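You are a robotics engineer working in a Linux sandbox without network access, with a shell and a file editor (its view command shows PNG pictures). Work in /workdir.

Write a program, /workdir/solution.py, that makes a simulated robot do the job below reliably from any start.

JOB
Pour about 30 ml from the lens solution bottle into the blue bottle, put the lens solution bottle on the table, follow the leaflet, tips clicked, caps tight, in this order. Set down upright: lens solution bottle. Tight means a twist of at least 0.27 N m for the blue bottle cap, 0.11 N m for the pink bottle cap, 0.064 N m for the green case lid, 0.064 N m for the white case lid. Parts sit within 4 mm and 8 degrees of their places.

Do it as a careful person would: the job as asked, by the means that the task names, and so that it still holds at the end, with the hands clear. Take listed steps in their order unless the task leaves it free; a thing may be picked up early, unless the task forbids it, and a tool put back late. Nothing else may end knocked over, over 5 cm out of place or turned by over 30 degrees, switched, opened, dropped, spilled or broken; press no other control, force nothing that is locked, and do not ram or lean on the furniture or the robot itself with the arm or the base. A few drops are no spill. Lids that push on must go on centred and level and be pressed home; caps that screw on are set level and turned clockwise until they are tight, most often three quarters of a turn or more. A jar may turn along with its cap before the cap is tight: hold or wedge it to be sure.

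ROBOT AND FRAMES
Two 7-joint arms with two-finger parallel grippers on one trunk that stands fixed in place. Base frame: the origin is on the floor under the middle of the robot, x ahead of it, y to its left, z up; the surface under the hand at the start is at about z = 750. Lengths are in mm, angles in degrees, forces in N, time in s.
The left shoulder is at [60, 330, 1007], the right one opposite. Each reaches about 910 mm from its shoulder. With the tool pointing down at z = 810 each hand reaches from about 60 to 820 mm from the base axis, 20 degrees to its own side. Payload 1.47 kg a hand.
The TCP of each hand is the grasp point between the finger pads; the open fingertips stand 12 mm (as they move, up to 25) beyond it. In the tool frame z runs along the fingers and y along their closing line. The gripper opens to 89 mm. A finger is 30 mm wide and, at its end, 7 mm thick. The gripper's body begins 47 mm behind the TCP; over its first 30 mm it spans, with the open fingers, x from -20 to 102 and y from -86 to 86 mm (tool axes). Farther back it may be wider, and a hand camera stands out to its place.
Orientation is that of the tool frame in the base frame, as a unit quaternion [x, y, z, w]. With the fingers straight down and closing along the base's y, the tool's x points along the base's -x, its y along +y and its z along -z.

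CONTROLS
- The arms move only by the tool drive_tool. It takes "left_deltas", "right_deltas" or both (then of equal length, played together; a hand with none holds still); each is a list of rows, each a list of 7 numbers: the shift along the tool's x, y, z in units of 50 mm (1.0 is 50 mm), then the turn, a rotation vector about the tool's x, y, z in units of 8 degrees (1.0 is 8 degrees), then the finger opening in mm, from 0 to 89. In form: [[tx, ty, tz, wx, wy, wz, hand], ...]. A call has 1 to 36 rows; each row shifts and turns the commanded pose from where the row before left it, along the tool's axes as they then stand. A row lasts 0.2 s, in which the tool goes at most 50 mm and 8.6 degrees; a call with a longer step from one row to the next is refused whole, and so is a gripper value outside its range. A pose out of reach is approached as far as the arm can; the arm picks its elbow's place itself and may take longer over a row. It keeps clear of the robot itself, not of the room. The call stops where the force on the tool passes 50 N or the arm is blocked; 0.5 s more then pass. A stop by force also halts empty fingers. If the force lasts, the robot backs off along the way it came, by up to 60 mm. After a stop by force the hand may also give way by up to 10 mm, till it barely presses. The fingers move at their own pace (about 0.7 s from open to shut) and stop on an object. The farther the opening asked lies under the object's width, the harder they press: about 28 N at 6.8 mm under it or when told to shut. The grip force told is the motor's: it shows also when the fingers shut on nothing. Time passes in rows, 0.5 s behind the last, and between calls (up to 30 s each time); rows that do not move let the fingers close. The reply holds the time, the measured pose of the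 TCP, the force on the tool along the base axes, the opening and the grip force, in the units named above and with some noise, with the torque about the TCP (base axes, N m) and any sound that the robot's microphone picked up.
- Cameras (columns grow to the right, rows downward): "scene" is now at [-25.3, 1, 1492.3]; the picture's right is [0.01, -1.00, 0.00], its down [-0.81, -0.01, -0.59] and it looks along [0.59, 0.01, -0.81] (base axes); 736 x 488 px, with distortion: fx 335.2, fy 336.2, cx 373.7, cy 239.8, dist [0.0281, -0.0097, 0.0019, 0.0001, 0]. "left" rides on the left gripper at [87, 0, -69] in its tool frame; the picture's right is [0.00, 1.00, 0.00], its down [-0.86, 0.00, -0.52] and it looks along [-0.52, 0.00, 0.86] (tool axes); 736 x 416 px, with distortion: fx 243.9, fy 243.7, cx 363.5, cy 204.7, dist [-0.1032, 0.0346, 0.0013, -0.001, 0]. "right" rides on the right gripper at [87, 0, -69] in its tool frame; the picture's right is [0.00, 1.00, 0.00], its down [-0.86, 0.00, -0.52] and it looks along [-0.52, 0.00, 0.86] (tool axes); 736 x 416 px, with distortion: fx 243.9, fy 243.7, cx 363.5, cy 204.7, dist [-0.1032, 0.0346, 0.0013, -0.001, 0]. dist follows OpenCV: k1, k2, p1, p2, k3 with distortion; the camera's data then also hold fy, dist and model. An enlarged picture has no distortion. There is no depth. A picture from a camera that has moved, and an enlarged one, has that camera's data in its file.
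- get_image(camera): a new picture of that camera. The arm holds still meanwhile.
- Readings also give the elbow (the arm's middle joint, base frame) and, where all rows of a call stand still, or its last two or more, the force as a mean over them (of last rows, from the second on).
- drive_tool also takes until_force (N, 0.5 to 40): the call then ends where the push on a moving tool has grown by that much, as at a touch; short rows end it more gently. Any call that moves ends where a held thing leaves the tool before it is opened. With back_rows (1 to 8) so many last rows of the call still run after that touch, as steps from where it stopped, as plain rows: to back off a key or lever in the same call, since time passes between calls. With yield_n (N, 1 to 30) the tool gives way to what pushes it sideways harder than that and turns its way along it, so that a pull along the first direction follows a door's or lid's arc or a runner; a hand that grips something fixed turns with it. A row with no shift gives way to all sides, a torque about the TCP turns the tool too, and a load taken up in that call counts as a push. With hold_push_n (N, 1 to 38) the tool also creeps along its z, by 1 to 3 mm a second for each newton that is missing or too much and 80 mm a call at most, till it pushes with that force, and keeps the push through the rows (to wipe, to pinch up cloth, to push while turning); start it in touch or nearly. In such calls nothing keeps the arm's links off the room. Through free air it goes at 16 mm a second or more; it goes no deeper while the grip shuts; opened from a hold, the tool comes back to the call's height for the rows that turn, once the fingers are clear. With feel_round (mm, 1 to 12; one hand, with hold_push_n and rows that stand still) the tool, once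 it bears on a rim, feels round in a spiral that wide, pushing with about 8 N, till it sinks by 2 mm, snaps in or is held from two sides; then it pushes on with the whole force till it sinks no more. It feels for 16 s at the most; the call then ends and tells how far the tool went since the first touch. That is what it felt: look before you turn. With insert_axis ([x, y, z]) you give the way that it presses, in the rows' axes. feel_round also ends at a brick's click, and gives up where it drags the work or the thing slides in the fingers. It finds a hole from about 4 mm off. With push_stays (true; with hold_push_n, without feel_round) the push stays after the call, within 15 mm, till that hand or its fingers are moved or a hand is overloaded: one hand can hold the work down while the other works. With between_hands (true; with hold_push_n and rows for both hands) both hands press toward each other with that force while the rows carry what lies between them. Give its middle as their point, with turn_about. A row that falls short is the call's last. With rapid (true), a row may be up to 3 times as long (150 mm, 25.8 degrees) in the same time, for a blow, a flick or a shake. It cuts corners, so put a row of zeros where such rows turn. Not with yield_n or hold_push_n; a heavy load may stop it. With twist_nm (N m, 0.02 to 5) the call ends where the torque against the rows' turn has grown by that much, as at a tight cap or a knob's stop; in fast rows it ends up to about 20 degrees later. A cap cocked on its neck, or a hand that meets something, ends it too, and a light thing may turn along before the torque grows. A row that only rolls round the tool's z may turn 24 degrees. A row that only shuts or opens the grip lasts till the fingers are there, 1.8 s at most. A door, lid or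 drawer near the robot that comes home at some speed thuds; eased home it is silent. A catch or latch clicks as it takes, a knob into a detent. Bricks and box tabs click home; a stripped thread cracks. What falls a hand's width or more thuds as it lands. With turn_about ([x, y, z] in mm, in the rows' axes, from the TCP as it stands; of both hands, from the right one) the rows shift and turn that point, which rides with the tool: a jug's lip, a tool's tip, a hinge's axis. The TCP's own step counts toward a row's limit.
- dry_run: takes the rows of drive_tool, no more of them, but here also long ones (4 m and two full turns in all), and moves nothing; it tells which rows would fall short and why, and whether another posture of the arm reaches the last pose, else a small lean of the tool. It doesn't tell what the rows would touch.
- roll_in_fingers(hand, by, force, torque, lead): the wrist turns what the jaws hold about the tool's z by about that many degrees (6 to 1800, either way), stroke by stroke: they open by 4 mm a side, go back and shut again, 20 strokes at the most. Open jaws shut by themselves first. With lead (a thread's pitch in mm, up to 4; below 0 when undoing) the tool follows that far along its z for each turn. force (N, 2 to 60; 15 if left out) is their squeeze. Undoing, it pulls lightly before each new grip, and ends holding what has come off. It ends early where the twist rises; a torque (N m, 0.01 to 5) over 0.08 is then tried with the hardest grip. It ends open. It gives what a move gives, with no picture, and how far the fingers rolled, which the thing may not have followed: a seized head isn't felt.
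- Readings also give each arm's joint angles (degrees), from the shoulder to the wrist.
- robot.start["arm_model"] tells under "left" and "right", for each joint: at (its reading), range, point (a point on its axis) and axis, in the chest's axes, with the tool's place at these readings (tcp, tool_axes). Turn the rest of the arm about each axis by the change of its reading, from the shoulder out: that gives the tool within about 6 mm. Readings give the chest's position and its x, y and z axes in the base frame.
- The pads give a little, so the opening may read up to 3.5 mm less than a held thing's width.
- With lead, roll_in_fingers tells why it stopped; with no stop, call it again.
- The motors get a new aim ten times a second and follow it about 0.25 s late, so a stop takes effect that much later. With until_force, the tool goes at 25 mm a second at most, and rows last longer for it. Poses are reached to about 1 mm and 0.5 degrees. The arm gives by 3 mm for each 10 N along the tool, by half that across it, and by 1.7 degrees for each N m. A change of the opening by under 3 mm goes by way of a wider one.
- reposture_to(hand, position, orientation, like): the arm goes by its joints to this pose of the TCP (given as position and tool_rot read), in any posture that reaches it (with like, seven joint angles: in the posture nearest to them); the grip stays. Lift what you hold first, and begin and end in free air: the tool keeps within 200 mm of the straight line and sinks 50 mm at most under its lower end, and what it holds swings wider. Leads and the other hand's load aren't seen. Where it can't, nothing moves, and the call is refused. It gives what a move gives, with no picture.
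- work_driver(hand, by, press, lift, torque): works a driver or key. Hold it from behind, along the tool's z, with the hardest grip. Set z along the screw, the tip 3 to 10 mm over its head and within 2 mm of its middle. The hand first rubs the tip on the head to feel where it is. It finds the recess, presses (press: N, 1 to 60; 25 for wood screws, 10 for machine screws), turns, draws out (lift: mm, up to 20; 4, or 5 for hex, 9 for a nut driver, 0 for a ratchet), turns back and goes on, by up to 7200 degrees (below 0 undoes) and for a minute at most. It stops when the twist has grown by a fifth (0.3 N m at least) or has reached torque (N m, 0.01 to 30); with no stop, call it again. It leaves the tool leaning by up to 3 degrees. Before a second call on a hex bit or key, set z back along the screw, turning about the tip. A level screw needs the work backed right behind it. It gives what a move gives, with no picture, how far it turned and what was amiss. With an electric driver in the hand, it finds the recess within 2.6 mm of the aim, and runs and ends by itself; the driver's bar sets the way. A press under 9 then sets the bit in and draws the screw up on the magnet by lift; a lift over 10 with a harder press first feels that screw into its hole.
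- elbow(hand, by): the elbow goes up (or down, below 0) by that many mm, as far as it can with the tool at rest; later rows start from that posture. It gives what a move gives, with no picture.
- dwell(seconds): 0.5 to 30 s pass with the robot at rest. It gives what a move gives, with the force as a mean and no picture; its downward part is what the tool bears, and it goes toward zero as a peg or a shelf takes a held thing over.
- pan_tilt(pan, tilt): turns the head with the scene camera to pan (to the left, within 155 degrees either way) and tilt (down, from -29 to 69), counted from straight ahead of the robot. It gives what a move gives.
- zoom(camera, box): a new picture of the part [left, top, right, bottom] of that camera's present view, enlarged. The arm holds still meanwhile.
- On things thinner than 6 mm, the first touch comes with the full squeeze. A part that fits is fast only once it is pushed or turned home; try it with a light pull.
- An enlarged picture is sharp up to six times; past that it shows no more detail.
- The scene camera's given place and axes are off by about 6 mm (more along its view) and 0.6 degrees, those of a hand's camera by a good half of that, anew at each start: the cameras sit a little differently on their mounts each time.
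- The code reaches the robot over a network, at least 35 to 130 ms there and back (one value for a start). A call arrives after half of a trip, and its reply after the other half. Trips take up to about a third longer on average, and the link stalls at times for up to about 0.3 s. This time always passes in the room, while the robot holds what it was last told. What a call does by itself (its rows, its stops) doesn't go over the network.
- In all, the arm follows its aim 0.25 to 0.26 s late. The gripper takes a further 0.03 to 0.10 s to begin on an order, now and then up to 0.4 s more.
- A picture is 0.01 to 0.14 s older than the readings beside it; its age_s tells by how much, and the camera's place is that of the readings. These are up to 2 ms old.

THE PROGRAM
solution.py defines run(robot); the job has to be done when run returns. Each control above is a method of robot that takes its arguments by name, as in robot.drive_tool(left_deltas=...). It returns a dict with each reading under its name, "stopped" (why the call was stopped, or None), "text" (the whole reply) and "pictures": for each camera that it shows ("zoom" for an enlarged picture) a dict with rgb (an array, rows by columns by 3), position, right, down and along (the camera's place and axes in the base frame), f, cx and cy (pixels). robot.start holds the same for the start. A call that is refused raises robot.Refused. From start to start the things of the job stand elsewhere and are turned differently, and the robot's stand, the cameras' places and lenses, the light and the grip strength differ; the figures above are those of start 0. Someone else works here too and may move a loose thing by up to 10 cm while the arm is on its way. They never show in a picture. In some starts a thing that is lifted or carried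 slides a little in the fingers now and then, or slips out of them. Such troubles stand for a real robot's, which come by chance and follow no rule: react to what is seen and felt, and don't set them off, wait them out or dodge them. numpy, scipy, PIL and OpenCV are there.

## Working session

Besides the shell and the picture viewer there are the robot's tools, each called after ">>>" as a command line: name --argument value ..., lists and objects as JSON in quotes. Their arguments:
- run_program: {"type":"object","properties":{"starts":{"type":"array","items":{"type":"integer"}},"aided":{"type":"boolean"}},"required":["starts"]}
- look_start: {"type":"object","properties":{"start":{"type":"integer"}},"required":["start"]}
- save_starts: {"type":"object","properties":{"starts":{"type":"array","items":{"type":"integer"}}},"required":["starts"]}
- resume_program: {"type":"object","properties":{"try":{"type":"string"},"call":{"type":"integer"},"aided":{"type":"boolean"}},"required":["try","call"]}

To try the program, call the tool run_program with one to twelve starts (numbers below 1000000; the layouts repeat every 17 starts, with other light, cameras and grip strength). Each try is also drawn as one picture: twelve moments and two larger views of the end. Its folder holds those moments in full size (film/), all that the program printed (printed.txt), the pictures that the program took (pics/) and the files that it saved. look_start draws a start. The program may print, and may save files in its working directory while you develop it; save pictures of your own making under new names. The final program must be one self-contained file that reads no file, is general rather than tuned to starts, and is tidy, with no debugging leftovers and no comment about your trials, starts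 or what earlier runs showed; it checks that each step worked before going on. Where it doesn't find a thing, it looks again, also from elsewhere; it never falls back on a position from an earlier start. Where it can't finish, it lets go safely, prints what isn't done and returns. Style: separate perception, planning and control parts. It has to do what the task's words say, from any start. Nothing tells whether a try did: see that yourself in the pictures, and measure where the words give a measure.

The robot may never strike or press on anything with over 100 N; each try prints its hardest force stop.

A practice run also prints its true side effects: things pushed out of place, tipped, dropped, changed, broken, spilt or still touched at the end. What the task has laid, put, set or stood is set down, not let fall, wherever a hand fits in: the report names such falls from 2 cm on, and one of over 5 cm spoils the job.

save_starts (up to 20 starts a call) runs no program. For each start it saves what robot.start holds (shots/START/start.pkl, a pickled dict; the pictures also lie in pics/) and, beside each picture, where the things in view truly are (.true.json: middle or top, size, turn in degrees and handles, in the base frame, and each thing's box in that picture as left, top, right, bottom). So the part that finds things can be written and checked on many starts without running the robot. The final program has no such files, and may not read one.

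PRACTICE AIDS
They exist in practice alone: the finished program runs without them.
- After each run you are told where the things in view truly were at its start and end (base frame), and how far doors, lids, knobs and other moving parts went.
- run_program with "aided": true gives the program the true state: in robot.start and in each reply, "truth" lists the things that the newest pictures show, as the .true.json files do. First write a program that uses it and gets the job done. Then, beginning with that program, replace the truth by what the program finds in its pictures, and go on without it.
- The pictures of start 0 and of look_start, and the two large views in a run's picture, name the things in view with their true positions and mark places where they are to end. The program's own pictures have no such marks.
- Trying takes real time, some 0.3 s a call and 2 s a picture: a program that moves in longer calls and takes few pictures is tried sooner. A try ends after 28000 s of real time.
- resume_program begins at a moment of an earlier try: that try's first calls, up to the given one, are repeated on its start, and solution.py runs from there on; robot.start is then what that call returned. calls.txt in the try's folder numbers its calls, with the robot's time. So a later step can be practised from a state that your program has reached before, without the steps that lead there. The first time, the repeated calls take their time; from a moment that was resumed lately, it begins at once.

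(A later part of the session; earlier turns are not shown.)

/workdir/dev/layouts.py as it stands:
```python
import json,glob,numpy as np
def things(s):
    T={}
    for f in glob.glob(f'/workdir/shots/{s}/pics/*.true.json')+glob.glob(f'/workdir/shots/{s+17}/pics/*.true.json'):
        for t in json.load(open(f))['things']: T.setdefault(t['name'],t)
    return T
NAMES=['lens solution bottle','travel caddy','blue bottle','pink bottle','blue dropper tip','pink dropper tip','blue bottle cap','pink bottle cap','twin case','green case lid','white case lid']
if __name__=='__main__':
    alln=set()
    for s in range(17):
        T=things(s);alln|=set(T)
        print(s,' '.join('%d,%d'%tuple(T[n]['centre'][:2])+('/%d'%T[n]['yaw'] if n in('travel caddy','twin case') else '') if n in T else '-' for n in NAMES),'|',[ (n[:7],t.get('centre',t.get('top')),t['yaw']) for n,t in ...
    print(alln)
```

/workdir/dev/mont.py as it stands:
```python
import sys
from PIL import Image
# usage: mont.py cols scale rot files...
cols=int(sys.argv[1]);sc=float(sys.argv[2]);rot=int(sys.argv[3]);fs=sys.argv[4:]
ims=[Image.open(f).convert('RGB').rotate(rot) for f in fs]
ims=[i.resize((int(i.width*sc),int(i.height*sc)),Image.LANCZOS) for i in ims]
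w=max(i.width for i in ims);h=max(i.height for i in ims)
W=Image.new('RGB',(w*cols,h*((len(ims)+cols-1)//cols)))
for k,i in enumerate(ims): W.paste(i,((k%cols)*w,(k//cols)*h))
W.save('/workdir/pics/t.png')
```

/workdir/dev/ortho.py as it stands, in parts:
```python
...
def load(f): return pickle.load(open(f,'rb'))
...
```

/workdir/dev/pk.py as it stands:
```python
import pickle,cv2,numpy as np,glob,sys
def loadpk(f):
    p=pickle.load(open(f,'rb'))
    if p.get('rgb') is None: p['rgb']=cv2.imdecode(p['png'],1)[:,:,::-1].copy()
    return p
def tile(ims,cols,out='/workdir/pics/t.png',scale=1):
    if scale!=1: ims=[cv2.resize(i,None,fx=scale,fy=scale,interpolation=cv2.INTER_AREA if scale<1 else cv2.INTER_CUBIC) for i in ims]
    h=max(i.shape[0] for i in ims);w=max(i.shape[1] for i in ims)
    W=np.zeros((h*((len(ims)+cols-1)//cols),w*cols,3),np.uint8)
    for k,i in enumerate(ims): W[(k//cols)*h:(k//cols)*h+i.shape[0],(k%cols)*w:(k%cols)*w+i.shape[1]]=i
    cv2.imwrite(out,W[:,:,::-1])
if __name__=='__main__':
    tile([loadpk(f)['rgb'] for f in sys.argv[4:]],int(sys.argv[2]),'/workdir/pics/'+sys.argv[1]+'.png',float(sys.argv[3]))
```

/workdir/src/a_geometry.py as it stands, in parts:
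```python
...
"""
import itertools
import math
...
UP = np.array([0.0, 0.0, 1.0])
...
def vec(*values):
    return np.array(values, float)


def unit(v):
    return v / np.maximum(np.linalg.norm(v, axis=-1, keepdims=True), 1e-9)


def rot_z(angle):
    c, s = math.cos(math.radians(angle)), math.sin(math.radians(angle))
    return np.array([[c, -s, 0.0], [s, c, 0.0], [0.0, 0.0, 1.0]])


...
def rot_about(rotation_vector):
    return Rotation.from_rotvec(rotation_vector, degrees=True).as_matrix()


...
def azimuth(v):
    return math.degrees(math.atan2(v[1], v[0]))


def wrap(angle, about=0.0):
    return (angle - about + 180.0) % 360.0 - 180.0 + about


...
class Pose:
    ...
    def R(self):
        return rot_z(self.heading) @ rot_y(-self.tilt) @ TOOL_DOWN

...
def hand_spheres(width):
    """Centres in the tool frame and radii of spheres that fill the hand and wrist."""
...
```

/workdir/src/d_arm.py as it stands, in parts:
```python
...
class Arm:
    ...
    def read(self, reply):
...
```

```bash
cd /workdir
python - <<'EOF'
import sys;sys.path.insert(0,'dev')
import glob,pickle,numpy as np
for f in sorted(glob.glob('runs/00[2349]_start6/*.pkl')+glob.glob('runs/012_start6/held*.pkl')+glob.glob('runs/02[23]_start6/*.pkl')):
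    p=pickle.load(open(f,'rb'));print(f[5:],p['position'],np.round(p['along'],2),int(p['f']),p.get('tcp'))
EOF
```

```text
002_start6/a.pkl [ 453.2  -67.  1045.1] [ 0.83  0.   -0.56] 243 None
002_start6/b.pkl [419.1 -70.9 996.5] [ 0.95 -0.   -0.32] 243 None
002_start6/z0.pkl [ -92.9  956.3 1145.8] [ 0.59 -0.76 -0.26] 1884 None
002_start6/z1.pkl [419.1 -70.9 996.5] [ 0.95 -0.   -0.32] 964 None
002_start6/z2.pkl [419.2 -70.9 996.5] [ 0.95 -0.   -0.32] 964 None
002_start6/z3.pkl [419.2 -70.9 996.6] [ 0.95 -0.   -0.32] 979 None
002_start6/z4.pkl [419.3 -71.1 996.8] [ 0.95 -0.   -0.32] 979 None
003_start6/caddy.pkl [ 318.   -64.  1030.2] [ 0.  0. -1.] 659 None
003_start6/caddy2.pkl [ 318.   -64.1 1030.2] [ 0.  0. -1.] 548 None
003_start6/top.pkl [ 317.9  -63.9 1030.2] [ 0.  0. -1.] 243 None
004_start6/blue_bottle_side.pkl [ 259.6   88.4 1007.6] [ 0.76 -0.01 -0.64] 1353 None
004_start6/blue_bottle_top.pkl [ 466.5   77.8 1047.5] [ 0.12 -0.   -0.99] 1041 None
004_start6/pink_bottle_cap_side.pkl [ 131.3 -277.1  999.7] [ 0.63 -0.   -0.78] 2080 None
004_start6/pink_bottle_cap_top.pkl [ 335.  -278.4 1035.7] [-0.01 -0.   -1.  ] 1796 None
004_start6/pink_bottle_side.pkl [ 246.2 -309.7 1009.1] [ 0.76 -0.   -0.65] 1355 None
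004_start6/pink_bottle_top.pkl [ 495.9 -306.5 1055.6] [ 0.  0. -1.] 1064 None
004_start6/pink_dropper_tip_side.pkl [ 253.3 -192.1  983.1] [ 0.77  0.   -0.64] 3106 None
004_start6/pink_dropper_tip_top.pkl [ 506.  -192.  1029.9] [ 0. -0. -1.] 2454 None
004_start6/twin_case_side.pkl [228.   15.4 981.4] [ 0.77  0.   -0.64] 1705 None
004_start6/twin_case_top.pkl [ 480.2   17.6 1026.3] [ 0. -0. -1.] 1333 None
004_start6/white_case_lid_side.pkl [ 174.4 -104.   972.1] [ 0.77 -0.   -0.64] 3073 None
004_start6/white_case_lid_top.pkl [ 425.6  -99.7 1028.6] [-0.  0. -1.] 2491 None
009_start6/b_above.pkl [ 231.9 -110.3  919.7] [ 0.52  0.   -0.86] 797 [ 317.7 -110.6  850.7]
009_start6/b_done.pkl [ 232.  -113.1  980.2] [ 0.52 -0.   -0.86] 670 [ 317.6 -113.6  911.2]
009_start6/b_down.pkl [ 233.  -108.9  910.4] [ 0.52  0.   -0.86] 752 [ 318.7 -109.3  841.4]
009_start6/b_felt.pkl [ 232.2 -112.1  890. ] [ 0.52 -0.   -0.86] 657 [ 317.9 -112.1  821.1]
009_start6/c_above.pkl [ 230.  -116.4  933.5] [ 0.52  0.   -0.85] 739 [ 315.5 -116.4  864.9]
009_start6/c_down.pkl [ 230.6 -115.9  933.8] [ 0.52  0.01 -0.85] 738 [ 316.2 -115.4  864.9]
009_start6/c_roll0.pkl [ 403.1 -113.4  934.4] [-0.52 -0.   -0.86] 726 [ 315.8 -114.4  865.4]
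009_start6/c_roll1.pkl [ 405.5 -113.3  934.4] [-0.52 -0.   -0.85] 733 [ 317.6 -113.8  865.9]
009_start6/c_roll2.pkl [ 405.  -113.5  934.1] [-0.52 -0.   -0.85] 730 [ 317.2 -114.2  865.4]
009_start6/t_above.pkl [ 232.7 -110.5  949. ] [ 0.52 -0.   -0.86] 1151 [ 318.3 -111.1  879.8]
009_start6/t_done.pkl [ 232.5 -110.5  969.6] [ 0.52 -0.   -0.86] 1084 [ 318.  -111.3  900.6]
009_start6/t_down.pkl [ 233.6 -111.   943.7] [ 0.52 -0.   -0.86] 1106 [ 319.3 -111.5  874.4]
009_start6/t_push10.pkl [ 234.8 -110.1  938.4] [ 0.52 -0.   -0.86] 1065 [ 320.3 -110.5  869.5]
009_start6/t_push20.pkl [ 235.5 -109.6  937.8] [ 0.52  0.   -0.85] 1058 [ 321.4 -109.5  869.2]
009_start6/t_push30.pkl [ 236.9 -108.5  934.2] [ 0.52  0.   -0.85] 1026 [ 323.1 -108.6  866. ]
012_start6/held.pkl [376.9 413.4 929.5] [ 0.11 -0.62 -0.78] 243 None
022_start6/k_above.pkl [373.3 -95.9 887.1] [-0.47  0.23 -0.85] 569 [294.4 -57.4 818.4]
022_start6/k_done.pkl [372.  -98.3 985.3] [-0.46  0.24 -0.86] 962 [294.  -59.1 916.1]
022_start6/k_down.pkl [372.5 -95.6 879. ] [-0.46  0.23 -0.86] 531 [294.  -56.6 809.8]
022_start6/k_grip.pkl [431.   89.  857.8] [ 0.29 -0.43 -0.86] 527 [478.   16.8 788.6]
022_start6/k_held.pkl [430.5  87.4 967.9] [ 0.29 -0.42 -0.86] 554 [478.1  15.7 898.2]
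022_start6/k_pre.pkl [432.1  88.2 905.6] [ 0.29 -0.43 -0.86] 725 [479.4  15.8 836.9]
022_start6/k_press.pkl [372.3 -95.8 878.8] [-0.46  0.24 -0.86] 530 [294.2 -56.5 809.6]
023_start6/l_above.pkl [278.8  12.6 898. ] [ 0.04 -0.52 -0.85] 771 [285.2 -74.1 829.1]
023_start6/l_down.pkl [278.7  13.1 888.3] [ 0.05 -0.52 -0.85] 719 [285.7 -73.6 819.5]
023_start6/l_held.pkl [490.8 -46.5 976.5] [-0.4  -0.33 -0.86] 846 [ 423.  -102.6  907.4]
023_start6/s0.pkl [277.8  12.7 888.3] [ 0.05 -0.51 -0.86] 715 [284.5 -73.7 818.9]
023_start6/s3.pkl [278.7  13.1 887.6] [ 0.05 -0.52 -0.86] 713 [285.6 -73.5 818.4]
023_start6/s6.pkl [279.   13.2 887.1] [ 0.04 -0.52 -0.86] 711 [285.2 -73.7 818.2]
023_start6/s9.pkl [279.1  13.1 886.9] [ 0.05 -0.51 -0.86] 711 [285.4 -73.3 817.9]
023_start6/seat.pkl [310.7   9.5 886.5] [-0.14 -0.49 -0.86] 707 [285.7 -73.7 817.3]
023_start6/t0.pkl [314.3   9.6 885.7] [-0.16 -0.49 -0.86] 705 [286.  -73.6 816.7]
023_start6/t1.pkl [314.4   8.9 886.2] [-0.16 -0.49 -0.86] 705 [285.8 -73.6 816.7]
023_start6/t2.pkl [313.8   8.9 884.8] [-0.16 -0.48 -0.86] 696 [284.9 -72.9 815.3]
```

```bash
cd /workdir && python dev/mont.py 3 .8 0 runs/004_start6/{blue_bottle_side,pink_bottle_side,pink_dropper_tip_side}.png runs/009_start6/{b_above,t_above,c_above}.png runs/022_start6/k_above.png runs/023_start6/l_above.png runs/012_start6/held.png runs/009_start6/{b_done,t_done}.png runs/022_start6/k_done.png
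```

```text
(no output)
```

View /workdir/pics/t.png

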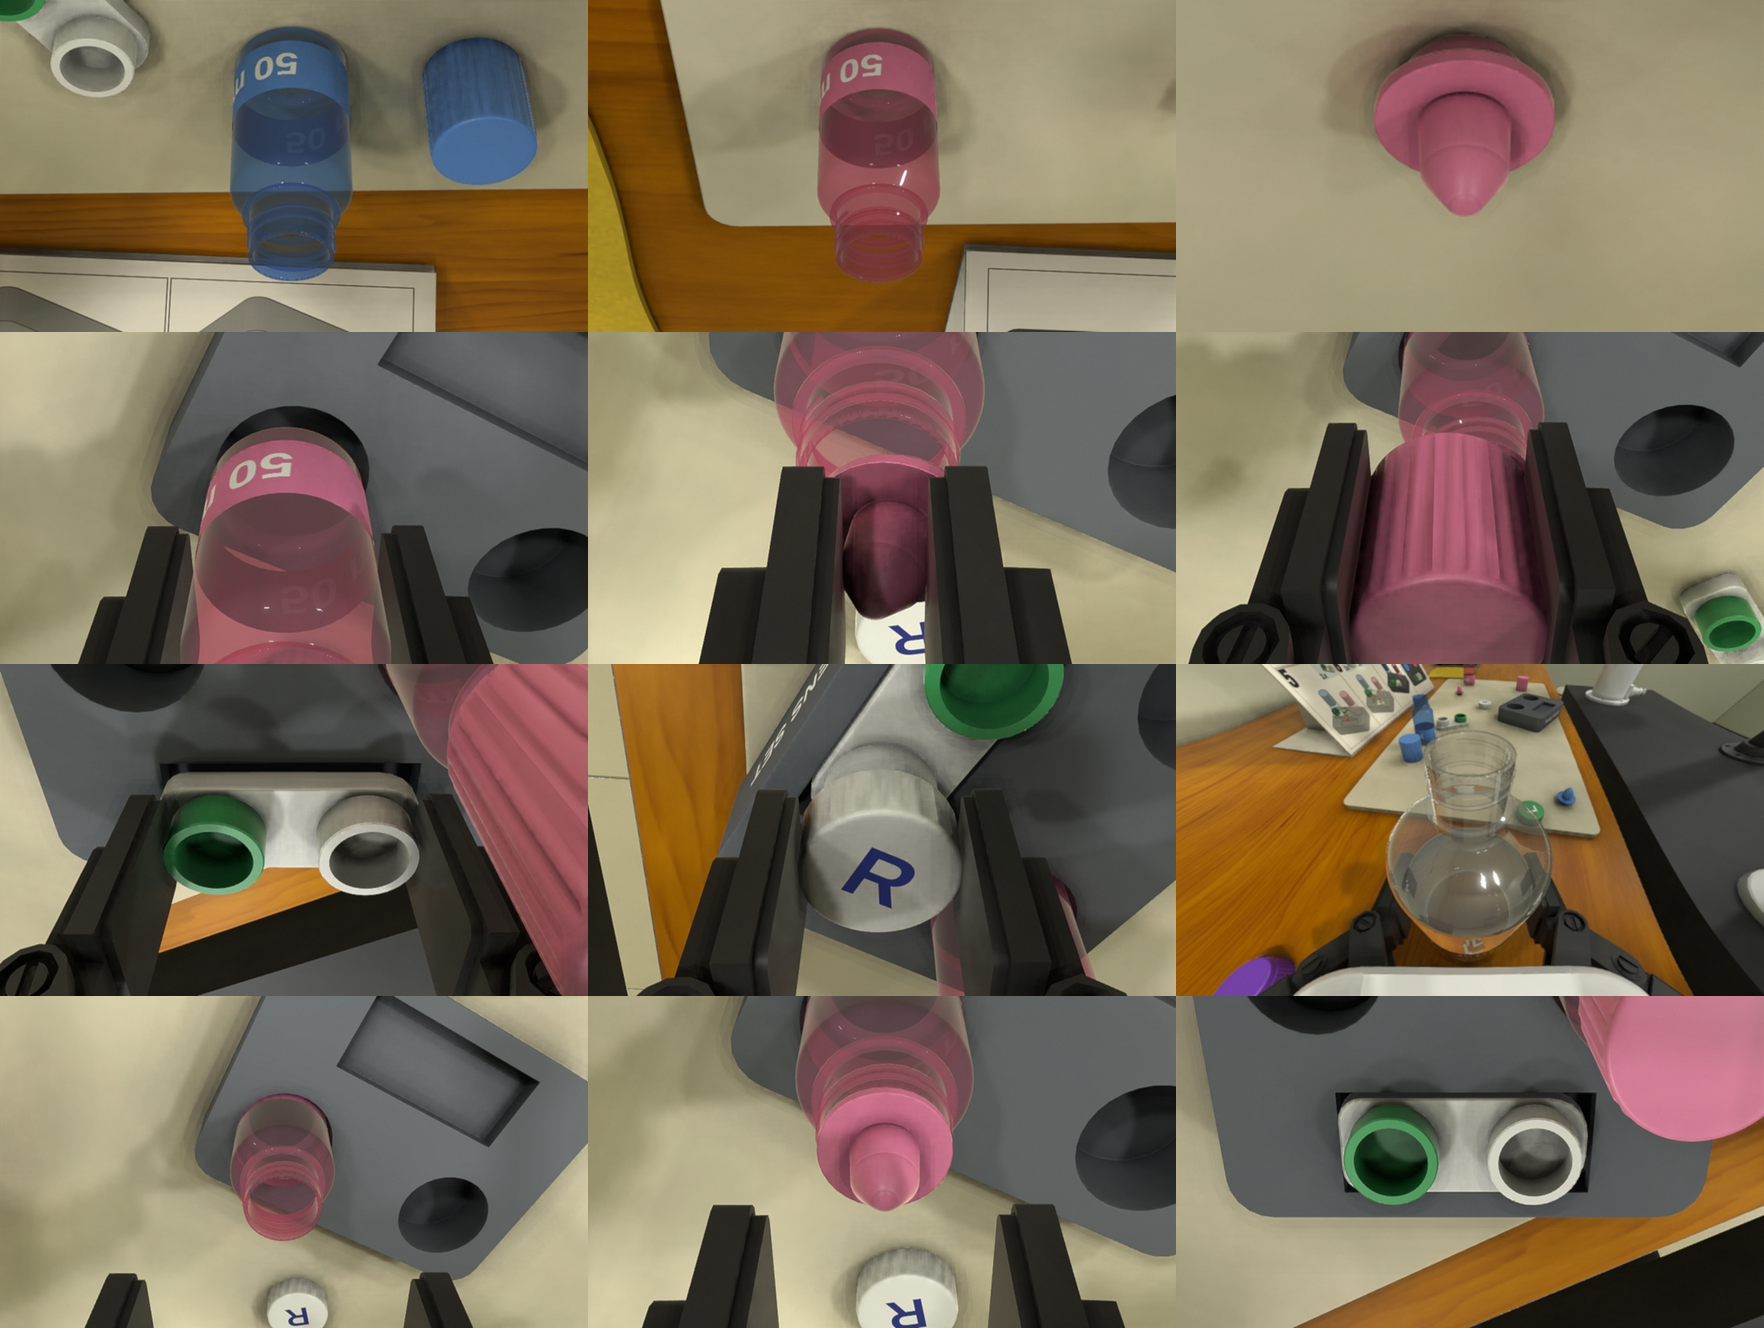

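```bash
cd /workdir && cat > src/a_parts.py <<'EOF'


def circle(radius, z, x=0.0, y=0.0, count=48):
    angles = np.linspace(0, 2 * np.pi, count, endpoint=False)
    return np.column_stack([x + radius * np.cos(angles), y + radius * np.sin(angles), np.full(count, z)])


def rounded_box(length, width, corner, z, y=0.0):
    outline = circle(corner, z) @ rot_z(3.75).T
    return outline + np.sign(outline) * (length / 2 - corner, width / 2 - corner, 0) + (0, y, 0)


def turned(*profile, x=0.0):
    """A convex solid of revolution, given as (radius, height) pairs."""
    return np.vstack([circle(radius, z, x) for radius, z in profile])


@dataclass(frozen=True, eq=False)
class Shape:
    """A part in its own frame: origin in the middle of its foot, z along its axis.

    solids: the corners of convex pieces that make up its silhouette.
    marks: closed lines on top, each with the paint inside it (None: the part's own).
    columns: upright cylinders (x, y, radius, top) that cover it.
    rests: other ways in which it can lie, each as (tilt, height of its middle).
    """
    solids: tuple
    height: float
    radius: float
    columns: tuple
    marks: tuple = ()
    rests: tuple = ()
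    round: bool = True


WELLS = {"blue": vec(-38, 22, 4), "pink": vec(38, 22, 4)}
SLOT = vec(0, -27, 21)
CUPS = {"green": vec(-19, 0, 0), "white": vec(19, 0, 0)}
BOARD_THICKNESS = 8.0
LEAFLET_LEAN = 18.0

BOARD = Shape((rounded_box(640, 330, 12, 0),), 0.0, 360.0, (), round=False)
LEAFLET_FOOT = Shape((), 0.0, 210.0, (), round=False)
CADDY = Shape(
    solids=(np.vstack([rounded_box(136, 100, 14, z) for z in (0, 28)]),), height=28.0, radius=68.0,
    columns=tuple((x, y, 27, 28) for x in (-44, -15, 15, 44) for y in (-26, 0, 26)), round=False,
    marks=(*((circle(18.7, 28, *well[:2]), "hollow") for well in WELLS.values()),
           (rounded_box(69.2, 29.2, 0.3, 28, SLOT[1]), "hollow")))
CASE = Shape(
    solids=(np.vstack([rounded_box(68, 28, 8, z) for z in (0, 6)]),
            *(turned((12.5, 6), (12.5, 18), x=cup[0]) for cup in CUPS.values())),
    height=18.0, radius=34.0, columns=((-20, 0, 16.5, 18), (0, 0, 15, 18), (20, 0, 16.5, 18)), round=False,
    marks=((circle(12.5, 18, -19), "green"), (circle(9.65, 18, -19), "green cup"),
           (circle(12.5, 18, 19), "white"), (circle(9.65, 18, 19), "white cup")))
BOTTLE = Shape(
    solids=(turned((16.5, 0), (18, 1.5), (18, 55), (16.5, 59), (12.5, 63)), turned((12.3, 62), (12.3, 76))),
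    height=76.0, radius=18.0, columns=((0, 0, 18, 60), (0, 0, 13.5, 76)), rests=((90, 18),))
TIP = Shape(
    solids=(turned((9.5, 0), (9.5, 7)), turned((12, 7), (12, 9.5)),
            turned((5.9, 9.5), (5.8, 17), (4.2, 21), (2, 23.6), (0.8, 24))),
    height=24.0, radius=12.0, columns=((0, 0, 12, 10), (0, 0, 6, 24)), rests=((124, 8.5), (70, 12.5)))
CAP = Shape((turned((16, 0), (16, 33), (15, 34)),), 34.0, 16.0, ((0, 0, 16, 34),), rests=((90, 16), (180, 17)))
LID = Shape((turned((15.5, 0), (15.5, 12), (14.6, 13)),), 13.0, 15.5, ((0, 0, 15.5, 13),),
            marks=((circle(15.2, 12.5), None),), rests=((90, 15.5), (180, 6.5)))
LENS_BOTTLE = Shape(
    solids=(turned((31, 0), (33.5, 3), (33.5, 108), (30, 118), (22, 125), (11, 129)), turned((11.5, 129), (11.5, 157))),
    height=157.0, radius=33.5, columns=((0, 0, 34, 125), (0, 0, 14, 157)))

PARTS = {
    "caddy": (CADDY, "dark"), "case": (CASE, "green"), "lens bottle": (LENS_BOTTLE, "clear"),
    "blue bottle": (BOTTLE, "blue"), "pink bottle": (BOTTLE, "pink"),
    "blue cap": (CAP, "blue"), "pink cap": (CAP, "pink"),
    "blue tip": (TIP, "blue"), "pink tip": (TIP, "pink"),
    "green lid": (LID, "green"), "white lid": (LID, "white"),
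}


@dataclass(frozen=True, eq=False)
class Thing:
    """A part at a pose; match tells how much of its outline a picture bore out."""
    name: str
    shape: Shape
    paint: str
    p: np.ndarray
    R: np.ndarray = field(default_factory=lambda: np.eye(3))
    match: float = 0.0

    @staticmethod
    def named(name, p, R=np.eye(3)):
        return Thing(name, *PARTS[name], np.array(p, float), R)

    @property
    def yaw(self):
        return azimuth(self.R[:, 0])

    @property
    def lean(self):
        return math.degrees(math.acos(np.clip(self.R[2, 2], -1, 1)))

    @property
    def middle(self):
        return self.at(self.shape.height / 2 * UP)

    @property
    def top(self):
        return self.at(self.shape.height * UP)

    def at(self, local):
        return self.p + local @ self.R.T

    def moved(self, shift, turn=(0, 0, 0)):
        """Shifted, and turned about its middle by a rotation vector."""
        spin = rot_about(turn)
        return replace(self, p=self.middle + shift + spin @ (self.p - self.middle), R=spin @ self.R)

    def carried(self, p, R):
        """From a frame's own coordinates into those in which that frame has this pose."""
        return replace(self, p=p + R @ self.p, R=R @ self.R)

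    def seen_from(self, p, R):
        return replace(self, p=R.T @ (self.p - p), R=R.T @ self.R)
EOF
cat > src/b_fit.py <<'EOF'


# =============================================================================
# Perception: pictures, and models fitted to their edges
# =============================================================================

# Weights of red, green and blue (the board being 1, 1, 1) that make a paint's step about 1.
PAINTS = {
    "blue": vec(-1.0, -1.0, 2.0), "pink": vec(1.8, -3.0, 1.2), "green": vec(-1.5, 2.5, -1.0),
    "white": vec(0, 0, 3.0), "clear": vec(-0.5, 0, 4.5), "pale": vec(0, 0, 1.5),
    "dark": vec(-0.8, -0.8, -0.6), "hollow": vec(-2.0, -2.0, -2.0),
    "white cup": vec(-1.0, -1.0, -1.0), "green cup": vec(0, -4.0, 0),
}


@dataclass
class Camera:
    """What is known of a hand's camera: its colour cast and how it sits off its given place."""
    board_colour: np.ndarray = field(default_factory=lambda: np.ones(3))
    shift: np.ndarray = field(default_factory=lambda: np.zeros(3))
    twist: np.ndarray = field(default_factory=lambda: np.zeros(3))


class View:
    """A picture with its camera. Pixels that show the robot or a given thing count as unknown."""

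    def __init__(self, picture, camera, spheres=None):
        self.rgb, self.camera = picture["rgb"], camera
        self.given_eye = np.array(picture["position"], float)
        self.given_axes = np.array([picture[key] for key in ("right", "down", "along")], float)
        self.focal = vec(picture["f"], picture.get("fy", picture["f"]))
        self.centre = vec(picture["cx"], picture["cy"])
        self.distortion = np.array(picture.get("dist", np.zeros(5)), float)
        self.hidden = np.zeros(self.rgb.shape[:2], np.uint8)
        self.channels = {}
        if spheres is not None:
            self.hide_spheres(*spheres)

    @property
    def eye(self):
        return self.given_eye + self.camera.shift @ self.given_axes

    @property
    def axes(self):
        return rot_about(self.camera.twist).T @ self.given_axes

    def project(self, points):
        local = (points - self.eye) @ self.axes.T
        x, y = np.moveaxis(local[..., :2] / np.maximum(local[..., 2:], 1e-3), -1, 0)
        if self.distortion.any():
            k1, k2, p1, p2, k3 = self.distortion
            r2 = np.minimum(x * x + y * y, 9.0)
            gain = 1 + r2 * (k1 + r2 * (k2 + r2 * k3))
            x, y = (x * gain + 2 * p1 * x * y + p2 * (r2 + 2 * x * x),
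                    y * gain + 2 * p2 * x * y + p1 * (r2 + 2 * y * y))
        return np.clip(np.stack([x, y], -1) * self.focal + self.centre, -9999, 9999).astype(np.float32)

    def pixel_size(self, point):
        return float(self.axes[2] @ (point - self.eye)) / self.focal[0]

    def hide_spheres(self, centres, radii):
        height, width = self.hidden.shape
        pixels = np.mgrid[1.5:height:4, 1.5:width:4][::-1].transpose(1, 2, 0)
        matrix = np.array([[self.focal[0], 0, self.centre[0]], [0, self.focal[1], self.centre[1]], [0, 0, 1]])
        flat = cv2.undistortPoints(pixels.reshape(-1, 1, 2), matrix, self.distortion)[:, 0]
        rays = unit(np.column_stack([flat, np.ones(len(flat))])) @ self.axes
        offsets = centres - self.eye
        distances = np.linalg.norm(offsets, axis=1)
        outside = distances > radii + 12
        limits = np.sqrt(distances[outside] ** 2 - (radii[outside] + 1.5) ** 2)
        covered = (rays @ offsets[outside].T > limits).any(axis=1).reshape(pixels.shape[:2])
        self.hidden |= cv2.resize(covered.astype(np.uint8), (width, height), interpolation=cv2.INTER_NEAREST)

    def without(self, things, margin=2.0):
        other = copy.copy(self)
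        other.hidden, other.channels = self.hidden.copy(), {}
        for thing in things:
            size = self.pixel_size(thing.middle)
            if size * self.focal[0] > thing.shape.height:
                for solid in thing.shape.solids:
                    hull = cv2.convexHull(self.project(thing.at(solid))).astype(np.int32)
                    cv2.fillConvexPoly(other.hidden, hull, 1)
                    cv2.polylines(other.hidden, [hull], True, 1, max(1, int(2 * margin / size)))
        return other

    def sample(self, points, paint=None):
        """The colours, or one paint's strength, seen at points (a 2D array of them); NaN where unknown."""
        if paint not in self.channels:
            image = cv2.GaussianBlur(self.rgb.astype(np.float32), (0, 0), 0.7) / self.camera.board_colour
            image = (image if paint is None else image @ PAINTS[paint]).astype(np.float32)
            image[self.hidden > 0] = np.nan
            self.channels[paint] = image
        return cv2.remap(self.channels[paint], self.project(points), None, cv2.INTER_LINEAR,
                         borderMode=cv2.BORDER_CONSTANT, borderValue=(np.nan,) * 3)


def points_along(loop, eye, spacing):
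    """Evenly spaced points on a convex loop, with outward normals square to the line of sight."""
    sides = np.roll(loop, -1, axis=0) - loop
    lengths = np.linalg.norm(np.cross(sides, unit(loop - eye)), axis=1) + 1e-9
    ends = np.cumsum(lengths)
    count = max(8, round(ends[-1] / spacing))
    stations = (np.arange(count) + 0.5) * ends[-1] / count
    index = np.searchsorted(ends, stations)
    points = loop[index] + sides[index] * (1 - (ends[index] - stations) / lengths[index])[:, None]
    normals = unit(np.cross(sides[index], points - eye))
    return points, normals * np.sign(np.sum(normals * (points - loop.mean(axis=0)), axis=1))[:, None]


def silhouette(solids, eye, spacing):
    """Points and normals on the outline of a union of convex solids."""
    along = unit(np.vstack(solids).mean(axis=0) - eye)
    across = np.linalg.svd(along[None])[2][1:]

    def flat(points):
        return ((points - eye) @ across.T / ((points - eye) @ along)[:, None] * 1000).astype(np.float32)

    loops = [solid[cv2.convexHull(flat(solid), returnPoints=False)[:, 0]] for solid in solids]
    found = []
    for loop in loops:
        points, normals = points_along(loop, eye, spacing)
        keep = np.ones(len(points), bool)
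        for other in loops:
            if other is not loop:
                hull = flat(other)
                keep &= [cv2.pointPolygonTest(hull, (float(u), float(v)), False) < 0 for u, v in flat(points + normals)]
        found.append((points[keep], normals[keep]))
    return np.vstack([points for points, _ in found]), np.vstack([normals for _, normals in found])


def edges_of(thing, view, density=1.0):
    """The edges that a thing would show: (points, outward normals, paint inside)."""
    shape, eye = thing.shape, view.eye
    spacing = shape.radius / 14 / density
    if shape is LEAFLET_FOOT:
        points = thing.at(np.linspace((0, -205, 0), (0, 205, 0), 42))
        return [(points, np.tile(-thing.R[:, 0], (len(points), 1)), thing.paint)]
    edges = []
    if shape is not CASE and (thing.paint != "white" or thing.lean > 45):
        points, normals = silhouette([thing.at(solid) for solid in shape.solids], eye, spacing)
        keep = points[:, 2] > thing.top[2] - 1 if shape is CADDY else np.ones(len(points), bool)
        edges.append((points[keep], normals[keep], thing.paint))
    if thing.lean <= 45:
        for loop, paint in shape.marks:
            if paint or thing.paint == "white":
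                edges.append((*points_along(thing.at(loop), eye, min(spacing, 2.5 / density)), paint or "white"))
    return [edge for edge in edges if len(edge[0])]


def square_grid(reach, step):
    line = np.arange(-math.floor(reach / step), math.floor(reach / step) + 1) * step
    grid = np.array([(x, y, 0.0) for x in line for y in line])
    return grid[np.linalg.norm(grid, axis=1) <= reach]


def search(guesses, views, reach, step):
    """The guess and the level shift at which the edges stand out most."""
    shifts = square_grid(reach, step)
    best, best_score = guesses[0], -np.inf
    for guess in guesses:
        total, seen, count = np.zeros(len(shifts)), np.zeros(len(shifts)), 0
        for view in views:
            gap = max(0.8 * step, 1.2 * view.pixel_size(guess.middle))
            for points, normals, paint in edges_of(guess, view, 0.5):
                placed = points + shifts[:, None]
                steps = view.sample(placed - gap * normals, paint) - view.sample(placed + gap * normals, paint)
                total += np.nansum(np.clip(steps, -0.2, 0.6), axis=1)
                seen += np.isfinite(steps).sum(axis=1)
                count += len(points)
        scores = total / (seen + 0.25 * count + 1)
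        if scores.max() > best_score:
            best, best_score = guess.moved(shifts[scores.argmax()]), scores.max()
    return replace(best, match=best_score / 0.48)


def measure_edges(thing, view, reach):
    """Points and normals of the edges in view, how far out each really lies, and how clear it is."""
    pixel = view.pixel_size(thing.middle)
    step = max(0.5 * pixel, 0.1)
    half = max(2, round(max(0.35, 1.3 * pixel) / step))
    span = math.ceil(max(reach, 2 * pixel) / step) + half + 1
    offsets = np.arange(-span, span + 1) * step
    found = [(np.zeros((0, 3)), np.zeros((0, 3)), np.zeros(0), np.zeros(0))]
    for points, normals, paint in edges_of(thing, view):
        profiles = view.sample(points[:, None] + offsets[:, None] * normals[:, None], paint)
        known = np.isfinite(profiles).all(axis=1)
        kernel = np.concatenate([np.ones(half), [0], -np.ones(half)]) / half
        steps = ndimage.correlate1d(profiles[known], kernel, axis=1, mode="nearest")
        nearness = np.exp(-0.5 * (offsets / offsets[-1]) ** 2) * (np.abs(offsets) < offsets[-half - 1])
        peak = np.clip((steps * nearness).argmax(axis=1), 1, len(offsets) - 2)
        before, at, after = (steps[np.arange(len(peak)), peak + k] for k in (-1, 0, 1))
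        fine = np.clip(0.5 * (after - before) / np.maximum(2 * at - before - after, 1e-6), -1, 1)
        found.append((points[known], normals[known], offsets[peak] + fine * step, np.clip(at / 0.3, 0, 1)))
    return [np.concatenate(column) for column in zip(*found)]


def robust_solve(jacobian, misses, weights, scale, spreads, so_far):
    """Least squares that ignores outliers and keeps each unknown within about its spread."""
    change = np.zeros(jacobian.shape[1])
    prior = np.diag((0.5 / np.asarray(spreads, float)) ** 2)
    for _ in range(4):
        weighted = jacobian.T * weights ** 2 / (1 + ((misses - jacobian @ change) / scale) ** 2) ** 2
        change = np.linalg.solve(weighted @ jacobian + prior, weighted @ misses - prior @ so_far)
    return change


def motion_jacobian(points, normals, pivot):
    """How edges move out with a shift (mm) and a turn about a pivot (degrees)."""
    return np.hstack([normals, np.radians(np.cross(points - pivot, normals))])


def freedoms(shifts=(), turns=(), shift_spread=20.0, turn_spread=20.0):
    """Allowed motions, each a row of shift and turn that is scaled to its likely size."""
    rows = [[*(shift_spread * np.asarray(axis)), 0, 0, 0] for axis in shifts]
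    return np.array(rows + [[0, 0, 0, *(turn_spread * np.asarray(axis))] for axis in turns], float)


def refine(thing, views, motions=None, reach=2.5):
    """Fits a thing's pose to the edges near its outline; by default it stays on its support."""
    if motions is None:
        motions = freedoms(np.eye(3)[:2], [] if thing.shape.round and thing.lean < 5 else [UP])
    so_far, match = np.zeros(len(motions)), 0.0
    for share in (1.0, 1.0, 0.6, 0.4, 0.4):
        columns = zip(*(measure_edges(thing, view, share * reach) for view in views))
        points, normals, misses, weights = (np.concatenate(column) for column in columns)
        if len(points) < 10:
            return replace(thing, match=0.0)
        close = max(0.6, 0.7 * np.mean([view.pixel_size(thing.middle) for view in views]))
        match = np.mean(weights * (np.abs(misses) < close))
        jacobian = motion_jacobian(points, normals, thing.middle) @ motions.T
        change = robust_solve(jacobian, misses, weights, max(close, 0.6 * share * reach), np.ones(len(motions)), so_far)
        so_far += change
        thing = thing.moved(*(change @ motions).reshape(2, 3))
    return replace(thing, match=match)


def calibrate(camera, views, caddy):
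    """Finds how a camera sits on its hand from views of the caddy; returns the caddy."""
    own = np.eye(6)[[0, 1, 2, 5]]
    spreads = [30, 30, 3, 30, 3, 3, 3, 0.4, 0.4, 0.4]
    found = [refine(search([caddy.moved(0, (0, 0, turn)) for turn in (-3, 0, 3)], [view], 12, 1.5), [view])
             for view in views]
    so_far = np.concatenate([np.zeros(4), camera.shift, camera.twist])
    for turn in range(6):
        rows, all_misses, all_weights = [], [], []
        for view, alone in zip(views, found):
            points, normals, misses, weights = measure_edges(caddy if turn else alone, view, 1.2)
            if not turn:
                modelled = caddy.at((points - alone.p) @ alone.R)
                misses = misses + np.sum((points - modelled) * normals, axis=1)
            by_camera = motion_jacobian(points, normals, view.eye).reshape(-1, 2, 3) @ view.given_axes.T
            rows.append(np.hstack([motion_jacobian(points, normals, caddy.middle) @ own.T, -by_camera.reshape(-1, 6)]))
            all_misses.append(misses)
            all_weights.append(weights)
        change = robust_solve(np.vstack(rows), np.concatenate(all_misses), np.concatenate(all_weights),
                              0.5 if turn else 20.0, spreads, so_far)
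        so_far += change
        caddy = caddy.moved(change[:3], change[3] * UP)
        camera.shift, camera.twist = so_far[4:7].copy(), so_far[7:].copy()
    return refine(caddy, views)
EOF
sed -i 's/^import itertools/import copy\nimport itertools/' src/a_geometry.py
cat > dev/env.py <<'EOF'
import sys,glob,time,pickle;sys.path.insert(0,'/workdir/dev')
for _f in sorted(glob.glob('/workdir/src/*.py')): exec(compile(open(_f).read(),_f,'exec'))
from pk import loadpk,tile
np.set_printoptions(precision=2,suppress=True,linewidth=200)
TN={'caddy':'travel caddy','case':'twin case','lens bottle':'lens solution bottle','blue bottle':'blue bottle','pink bottle':'pink bottle','blue cap':'blue bottle cap','pink cap':'pink bottle cap','blue tip':'blue dropper tip','pink tip':'pink dropper tip','green lid':'green case lid','white lid':'white case lid'}
def mkview(f,cam):
    p=loadpk(f) if isinstance(f,str) else f
    sp=None
    if p.get('tcp') is not None and 'width' in p:
        c,r=hand_spheres(p['width']);sp=(p['tcp']+c@p['R'].T,r)
    v=View(p,cam,sp);v.pk=p;return v
def true_thing(name,T):
    t=T[TN[name]];return Thing.named(name,[*t['centre'][:2],t['foot_top_z'][0]],rot_z(t['yaw']+(90 if name in('caddy',) else 0)*0))
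def draw(view,things,s=1,meas=True,reach=1.5):
    im=cv2.resize(view.rgb,None,fx=s,fy=s,interpolation=cv2.INTER_CUBIC)
    h=cv2.resize(view.hidden,None,fx=s,fy=s,interpolation=cv2.INTER_NEAREST)>0
    im[h]=im[h]//2+np.array([40,40,0],np.uint8)
    for t in things:
        for P,N,_ in edges_of(t,view):
            for u in (view.project(P)+.5)*s-.5: cv2.circle(im,(int(round(u[0])),int(round(u[1]))),1,(255,255,0),-1)
        if meas:
            P,N,m,w=measure_edges(t,view,reach)
            if len(P):
                for u,ww in zip((view.project(P+N*m[:,None])+.5)*s-.5,w): cv2.circle(im,(int(round(u[0])),int(round(u[1]))),1,(0,255,255) if ww>.6 else (255,0,0),-1)
    return im
def crop(view,thing,im,s=1,half=None):
    u=view.project(thing.middle)*s;h=int((half or max(thing.shape.radius,thing.shape.height/2)*1.35+4)/view.pixel_size(thing.middle)*s)
    return cv2.resize(cv2.getRectSubPix(im,(2*h,2*h),(float(u[0]),float(u[1]))),(400,400),interpolation=cv2.INTER_CUBIC)
EOF
cat > dev/t1.py <<'EOF'
exec(open('/workdir/dev/env.py').read())
ims=[];CAM={}
for s in (2,10,0,1,3,4):
  for hand in('left','right'):
    fs=sorted(glob.glob(f'runs/025_start{s}/c_{hand}*.pk'))
    if not fs: continue
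    cam=Camera();vs=[mkview(f,cam) for f in fs]
    w=loadpk(f'runs/025_start{s}/s_{hand}1.pk')['rgb'][150:280,280:480].reshape(-1,3).astype(float);cam.board_colour=np.median(w[(w[:,2]>.5*w[:,0])&(w[:,1]>90)],0)
    T={t['name']:t for t in vs[0].pk['truth']};t=T['travel caddy']
    c=Thing.named('caddy',[*t['centre'][:2],758],rot_z(t['yaw']-90*0))
    c=search([c.moved(0,(0,0,a)) for a in range(0,360,90)],vs[:1],6,2);c=replace(c,p=vec(*t['centre'][:2],758))
    t0=time.time();c2=calibrate(cam,vs,c)
    print(s,hand,cam.board_colour,'truth',t['centre'],t['yaw'],'fit',c2.p,round(c2.yaw,2),'m %.2f'%c2.match,cam.shift,cam.twist,'%.1fs'%(time.time()-t0),[ (refine(c2,[v]).p-c2.p)[:2] for v in vs])
    CAM[s,hand]=(cam.board_colour,cam.shift,cam.twist)
    if s==2: ims+=[crop(v,c2,draw(v,[c2],2),2) for v in vs]
tile(ims,4);pickle.dump(CAM,open('dev/cams.pk','wb'))
EOF
python dev/t1.py
```

```text
2 left [167. 150. 114.] truth [383.0, -11.0, 772.0] 97.0 fit [382.35 -10.47 757.74] 97.57 m 0.90 [-0.19 -1.35  2.21] [-0.18 -0.17 -0.09] 0.2s [array([-0.09, -0.  ]), array([0.07, 0.13]), array([-0.01,  0.01]), array([ 0.01, -0.13])]
2 right [216. 195. 146.] truth [383.0, -11.0, 772.0] 97.0 fit [383.59 -11.94 757.4 ] 97.21 m 0.90 [ 0.24  0.79 -1.  ] [ 0.14 -0.16 -0.17] 0.2s [array([ 0.04, -0.11]), array([-0.08,  0.14]), array([-0.03, -0.06]), array([0.08, 0.03])]
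10 left [193. 180. 149.] truth [419.0, -11.0, 772.0] -90.0 fit [418.64 -11.8  757.66] -89.86 m 0.92 [-1.64  1.28  3.3 ] [0.05 0.14 0.2 ] 0.2s [array([ 0.03, -0.  ]), array([-0.04, -0.05]), array([0.01, 0.01]), array([0.  , 0.04])]
10 right [167. 156. 124.] truth [419.0, -11.0, 772.0] -90.0 fit [420.22 -10.83 757.39] -90.28 m 0.92 [-0.33 -1.42  0.69] [-0.1  -0.14  0.49] 0.2s [array([0.01, 0.21]), array([ 0.09, -0.17]), array([-0.  , -0.02]), array([-0.11,  0.02])]
0 left [137. 133. 105.] truth [528.0, -57.0, 772.0] 166.0 fit [526.9  -56.52 757.42] 166.0 m 0.86 [ 1.64 -1.38 -3.57] [ 0.01  0.01 -0.32] 0.2s [array([-0.13, -0.01]), array([0.1 , 0.08]), array([-0.  ,  0.02]), array([ 0.03, -0.11])]
1 left [152. 151. 127.] truth [382.0, -191.0, 772.0] 47.0 fit [ 381.94 -189.2   757.45] 47.41 m 0.89 [-1.7  -0.36  4.63] [-0.27  0.06 -0.37] 0.2s [array([-0.06,  0.03]), array([0.07, 0.06]), array([ 0.03, -0.02]), array([-0.05, -0.08])]
3 left [174. 160. 124.] truth [549.0, -150.0, 772.0] 91.0 fit [ 547.8  -149.14  757.31] 90.48 m 0.88 [-0.45 -0.67 -4.26] [0.05 0.3  0.24] 0.2s [array([ 0.08, -0.02]), array([-0.05, -0.08]), array([-0.03,  0.03]), array([0.02, 0.08])]
4 left [161. 151. 120.] truth [543.0, -29.0, 772.0] -93.0 fit [542.21 -27.97 757.4 ] -93.3 m 0.89 [ 4.01 -1.57 -1.07] [ 0.16 -0.08 -0.03] 0.2s [array([ 0.01, -0.  ]), array([0.01, 0.  ]), array([-0.02, -0.01]), array([0.  , 0.02])]
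```

View /workdir/pics/t.png

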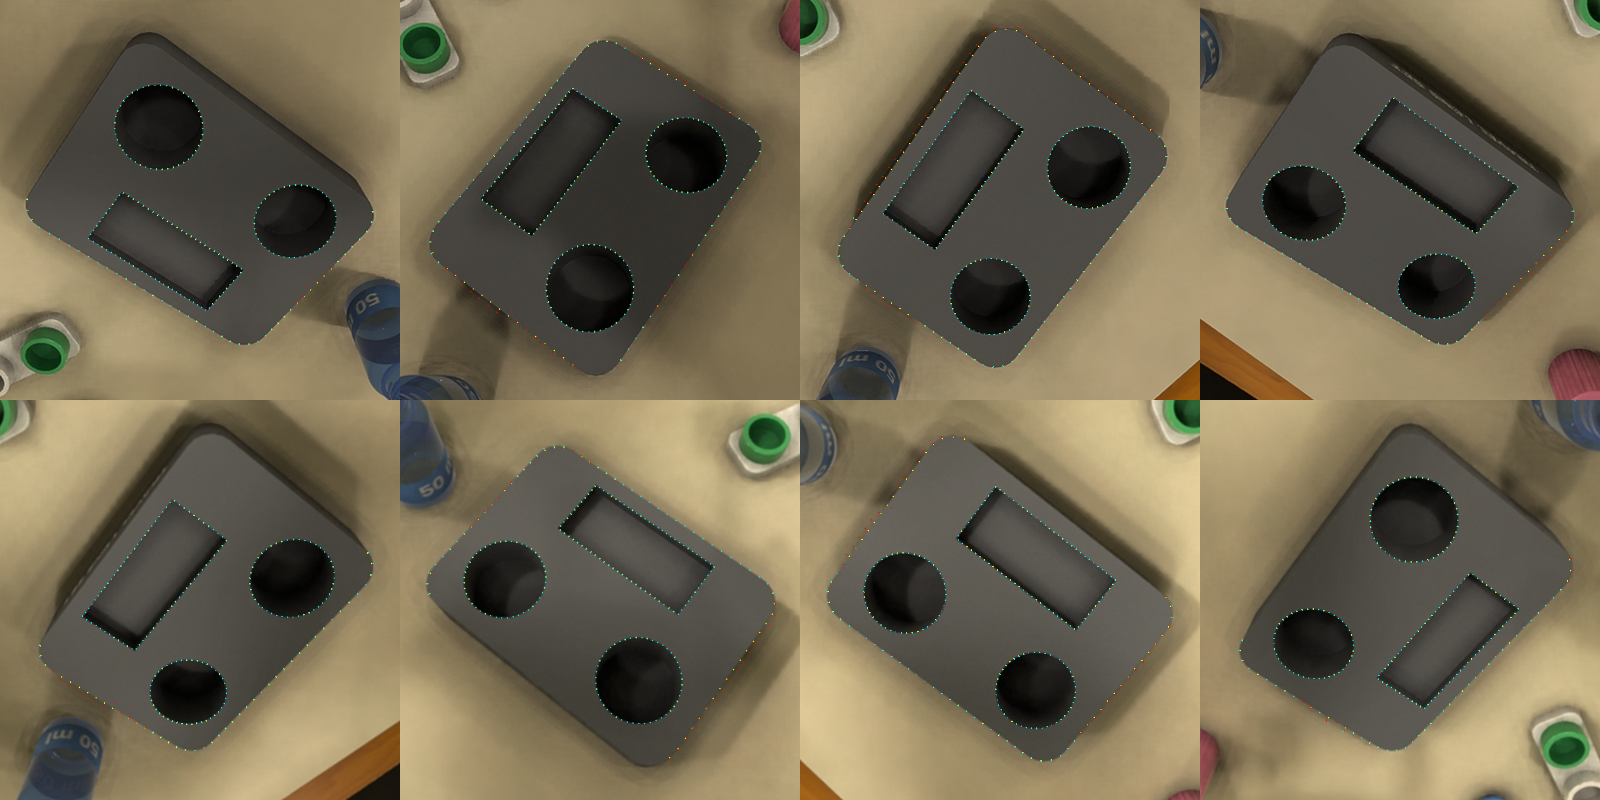

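```bash
cd /workdir && cat > dev/t2.py <<'EOF'
exec(open('/workdir/dev/env.py').read())
CAM=pickle.load(open('dev/cams.pk','rb'));ims=[]
for name,tn in TN.items():
  out=[]
  for s in (2,10,0,1,4):
    f=f'runs/025_start{s}/p_{tn.replace(" ","_")}.pk' if name!='lens bottle' else f'runs/025_start{s}/l_{s%2}.pk'
    if not glob.glob(f): continue
    p=loadpk(f);cam=Camera(*CAM[s,p['hand']]);v=mkview(p,cam)
    T={t['name']:t for t in p['truth']};t=true_thing(name,T)
    t0=time.time();g=search([t.moved(vec(5,-4,0))],[v],12,1.5);r=refine(g,[v])
    z=refine(r,[v],freedoms(np.eye(3)))
    out.append('%s%d %s y%.1f s%.2f m%.2f z%.1f'%(p['hand'][0],s,(r.p-t.p)[:2],wrap(r.yaw-t.yaw),g.match,r.match,z.p[2]-t.p[2]))
    if s==2 or (s==10 and name in('lens bottle','pink bottle')) or (s==1 and name in('lens bottle','blue bottle')): ims.append(crop(v,r,draw(v,[r],2),2))
  print(name,' | '.join(out))
tile(ims,5,scale=.9)
EOF
python dev/t2.py
```

```text
caddy 
case l2 [-0.99  0.93] y0.6 s0.97 m0.98 z-0.2 | l10 [-0.65 -0.25] y-0.2 s0.95 m0.96 z-0.3
lens bottle l2 [-1.07  0.79] y0.0 s0.93 m0.72 z4.3 | l10 [-1.08 -0.78] y0.0 s0.95 m0.64 z4.2 | l0 [-1.73 -0.02] y0.0 s0.98 m0.70 z4.3 | l1 [-0.41  1.93] y0.0 s0.58 m0.60 z3.5 | l4 [-1.4  0.4] y0.0 s0.95 m0.59 z5.2
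blue bottle l2 [-1.11  0.4 ] y0.0 s0.78 m0.53 z-2.5 | l10 [-0.24 -0.71] y0.0 s0.62 m0.47 z-2.3 | l0 [-1.03 -0.33] y0.0 s0.77 m0.57 z-2.2
pink bottle r2 [ 0.67 -0.52] y0.0 s0.72 m0.58 z-3.7 | l10 [-0.84 -0.93] y0.0 s0.63 m0.48 z-5.5 | l1 [0.01 0.15] y0.0 s0.76 m0.54 z-5.0
blue cap l2 [-0.63  1.41] y0.0 s0.90 m0.74 z2.0 | l10 [-0.56 -0.11] y0.0 s0.89 m0.80 z1.7 | l0 [-0.6   1.19] y0.0 s0.92 m0.78 z2.2 | l1 [0.65 1.53] y0.0 s0.92 m0.79 z2.1 | l4 [-0.5   1.22] y0.0 s0.92 m0.67 z2.7
pink cap r2 [ 1.8  -1.88] y0.0 s0.94 m0.66 z2.8 | l10 [-0.28 -0.56] y0.0 s0.90 m0.82 z2.0
blue tip r2 [ 0.99 -1.24] y0.0 s0.97 m0.90 z-2.1 | l10 [3.4 7. ] y0.0 s0.64 m0.36 z10.5 | l0 [-1.32  0.24] y0.0 s0.99 m0.84 z-4.0 | l1 [1.08 1.08] y0.0 s0.98 m0.92 z-1.6
pink tip r2 [ 0.83 -1.03] y0.0 s0.97 m0.87 z-1.8 | r10 [1.23 0.85] y0.0 s0.97 m0.88 z-2.6
green lid l2 [-0.24  1.28] y0.0 s0.81 m0.79 z-0.7 | r10 [0.83 0.86] y0.0 s0.85 m0.83 z-1.1 | l1 [1.   1.48] y0.0 s0.91 m0.87 z-1.0
white lid l2 [-0.91  1.24] y0.0 s0.98 m0.95 z1.2 | r10 [0.93 0.47] y0.0 s0.98 m0.96 z1.7
```

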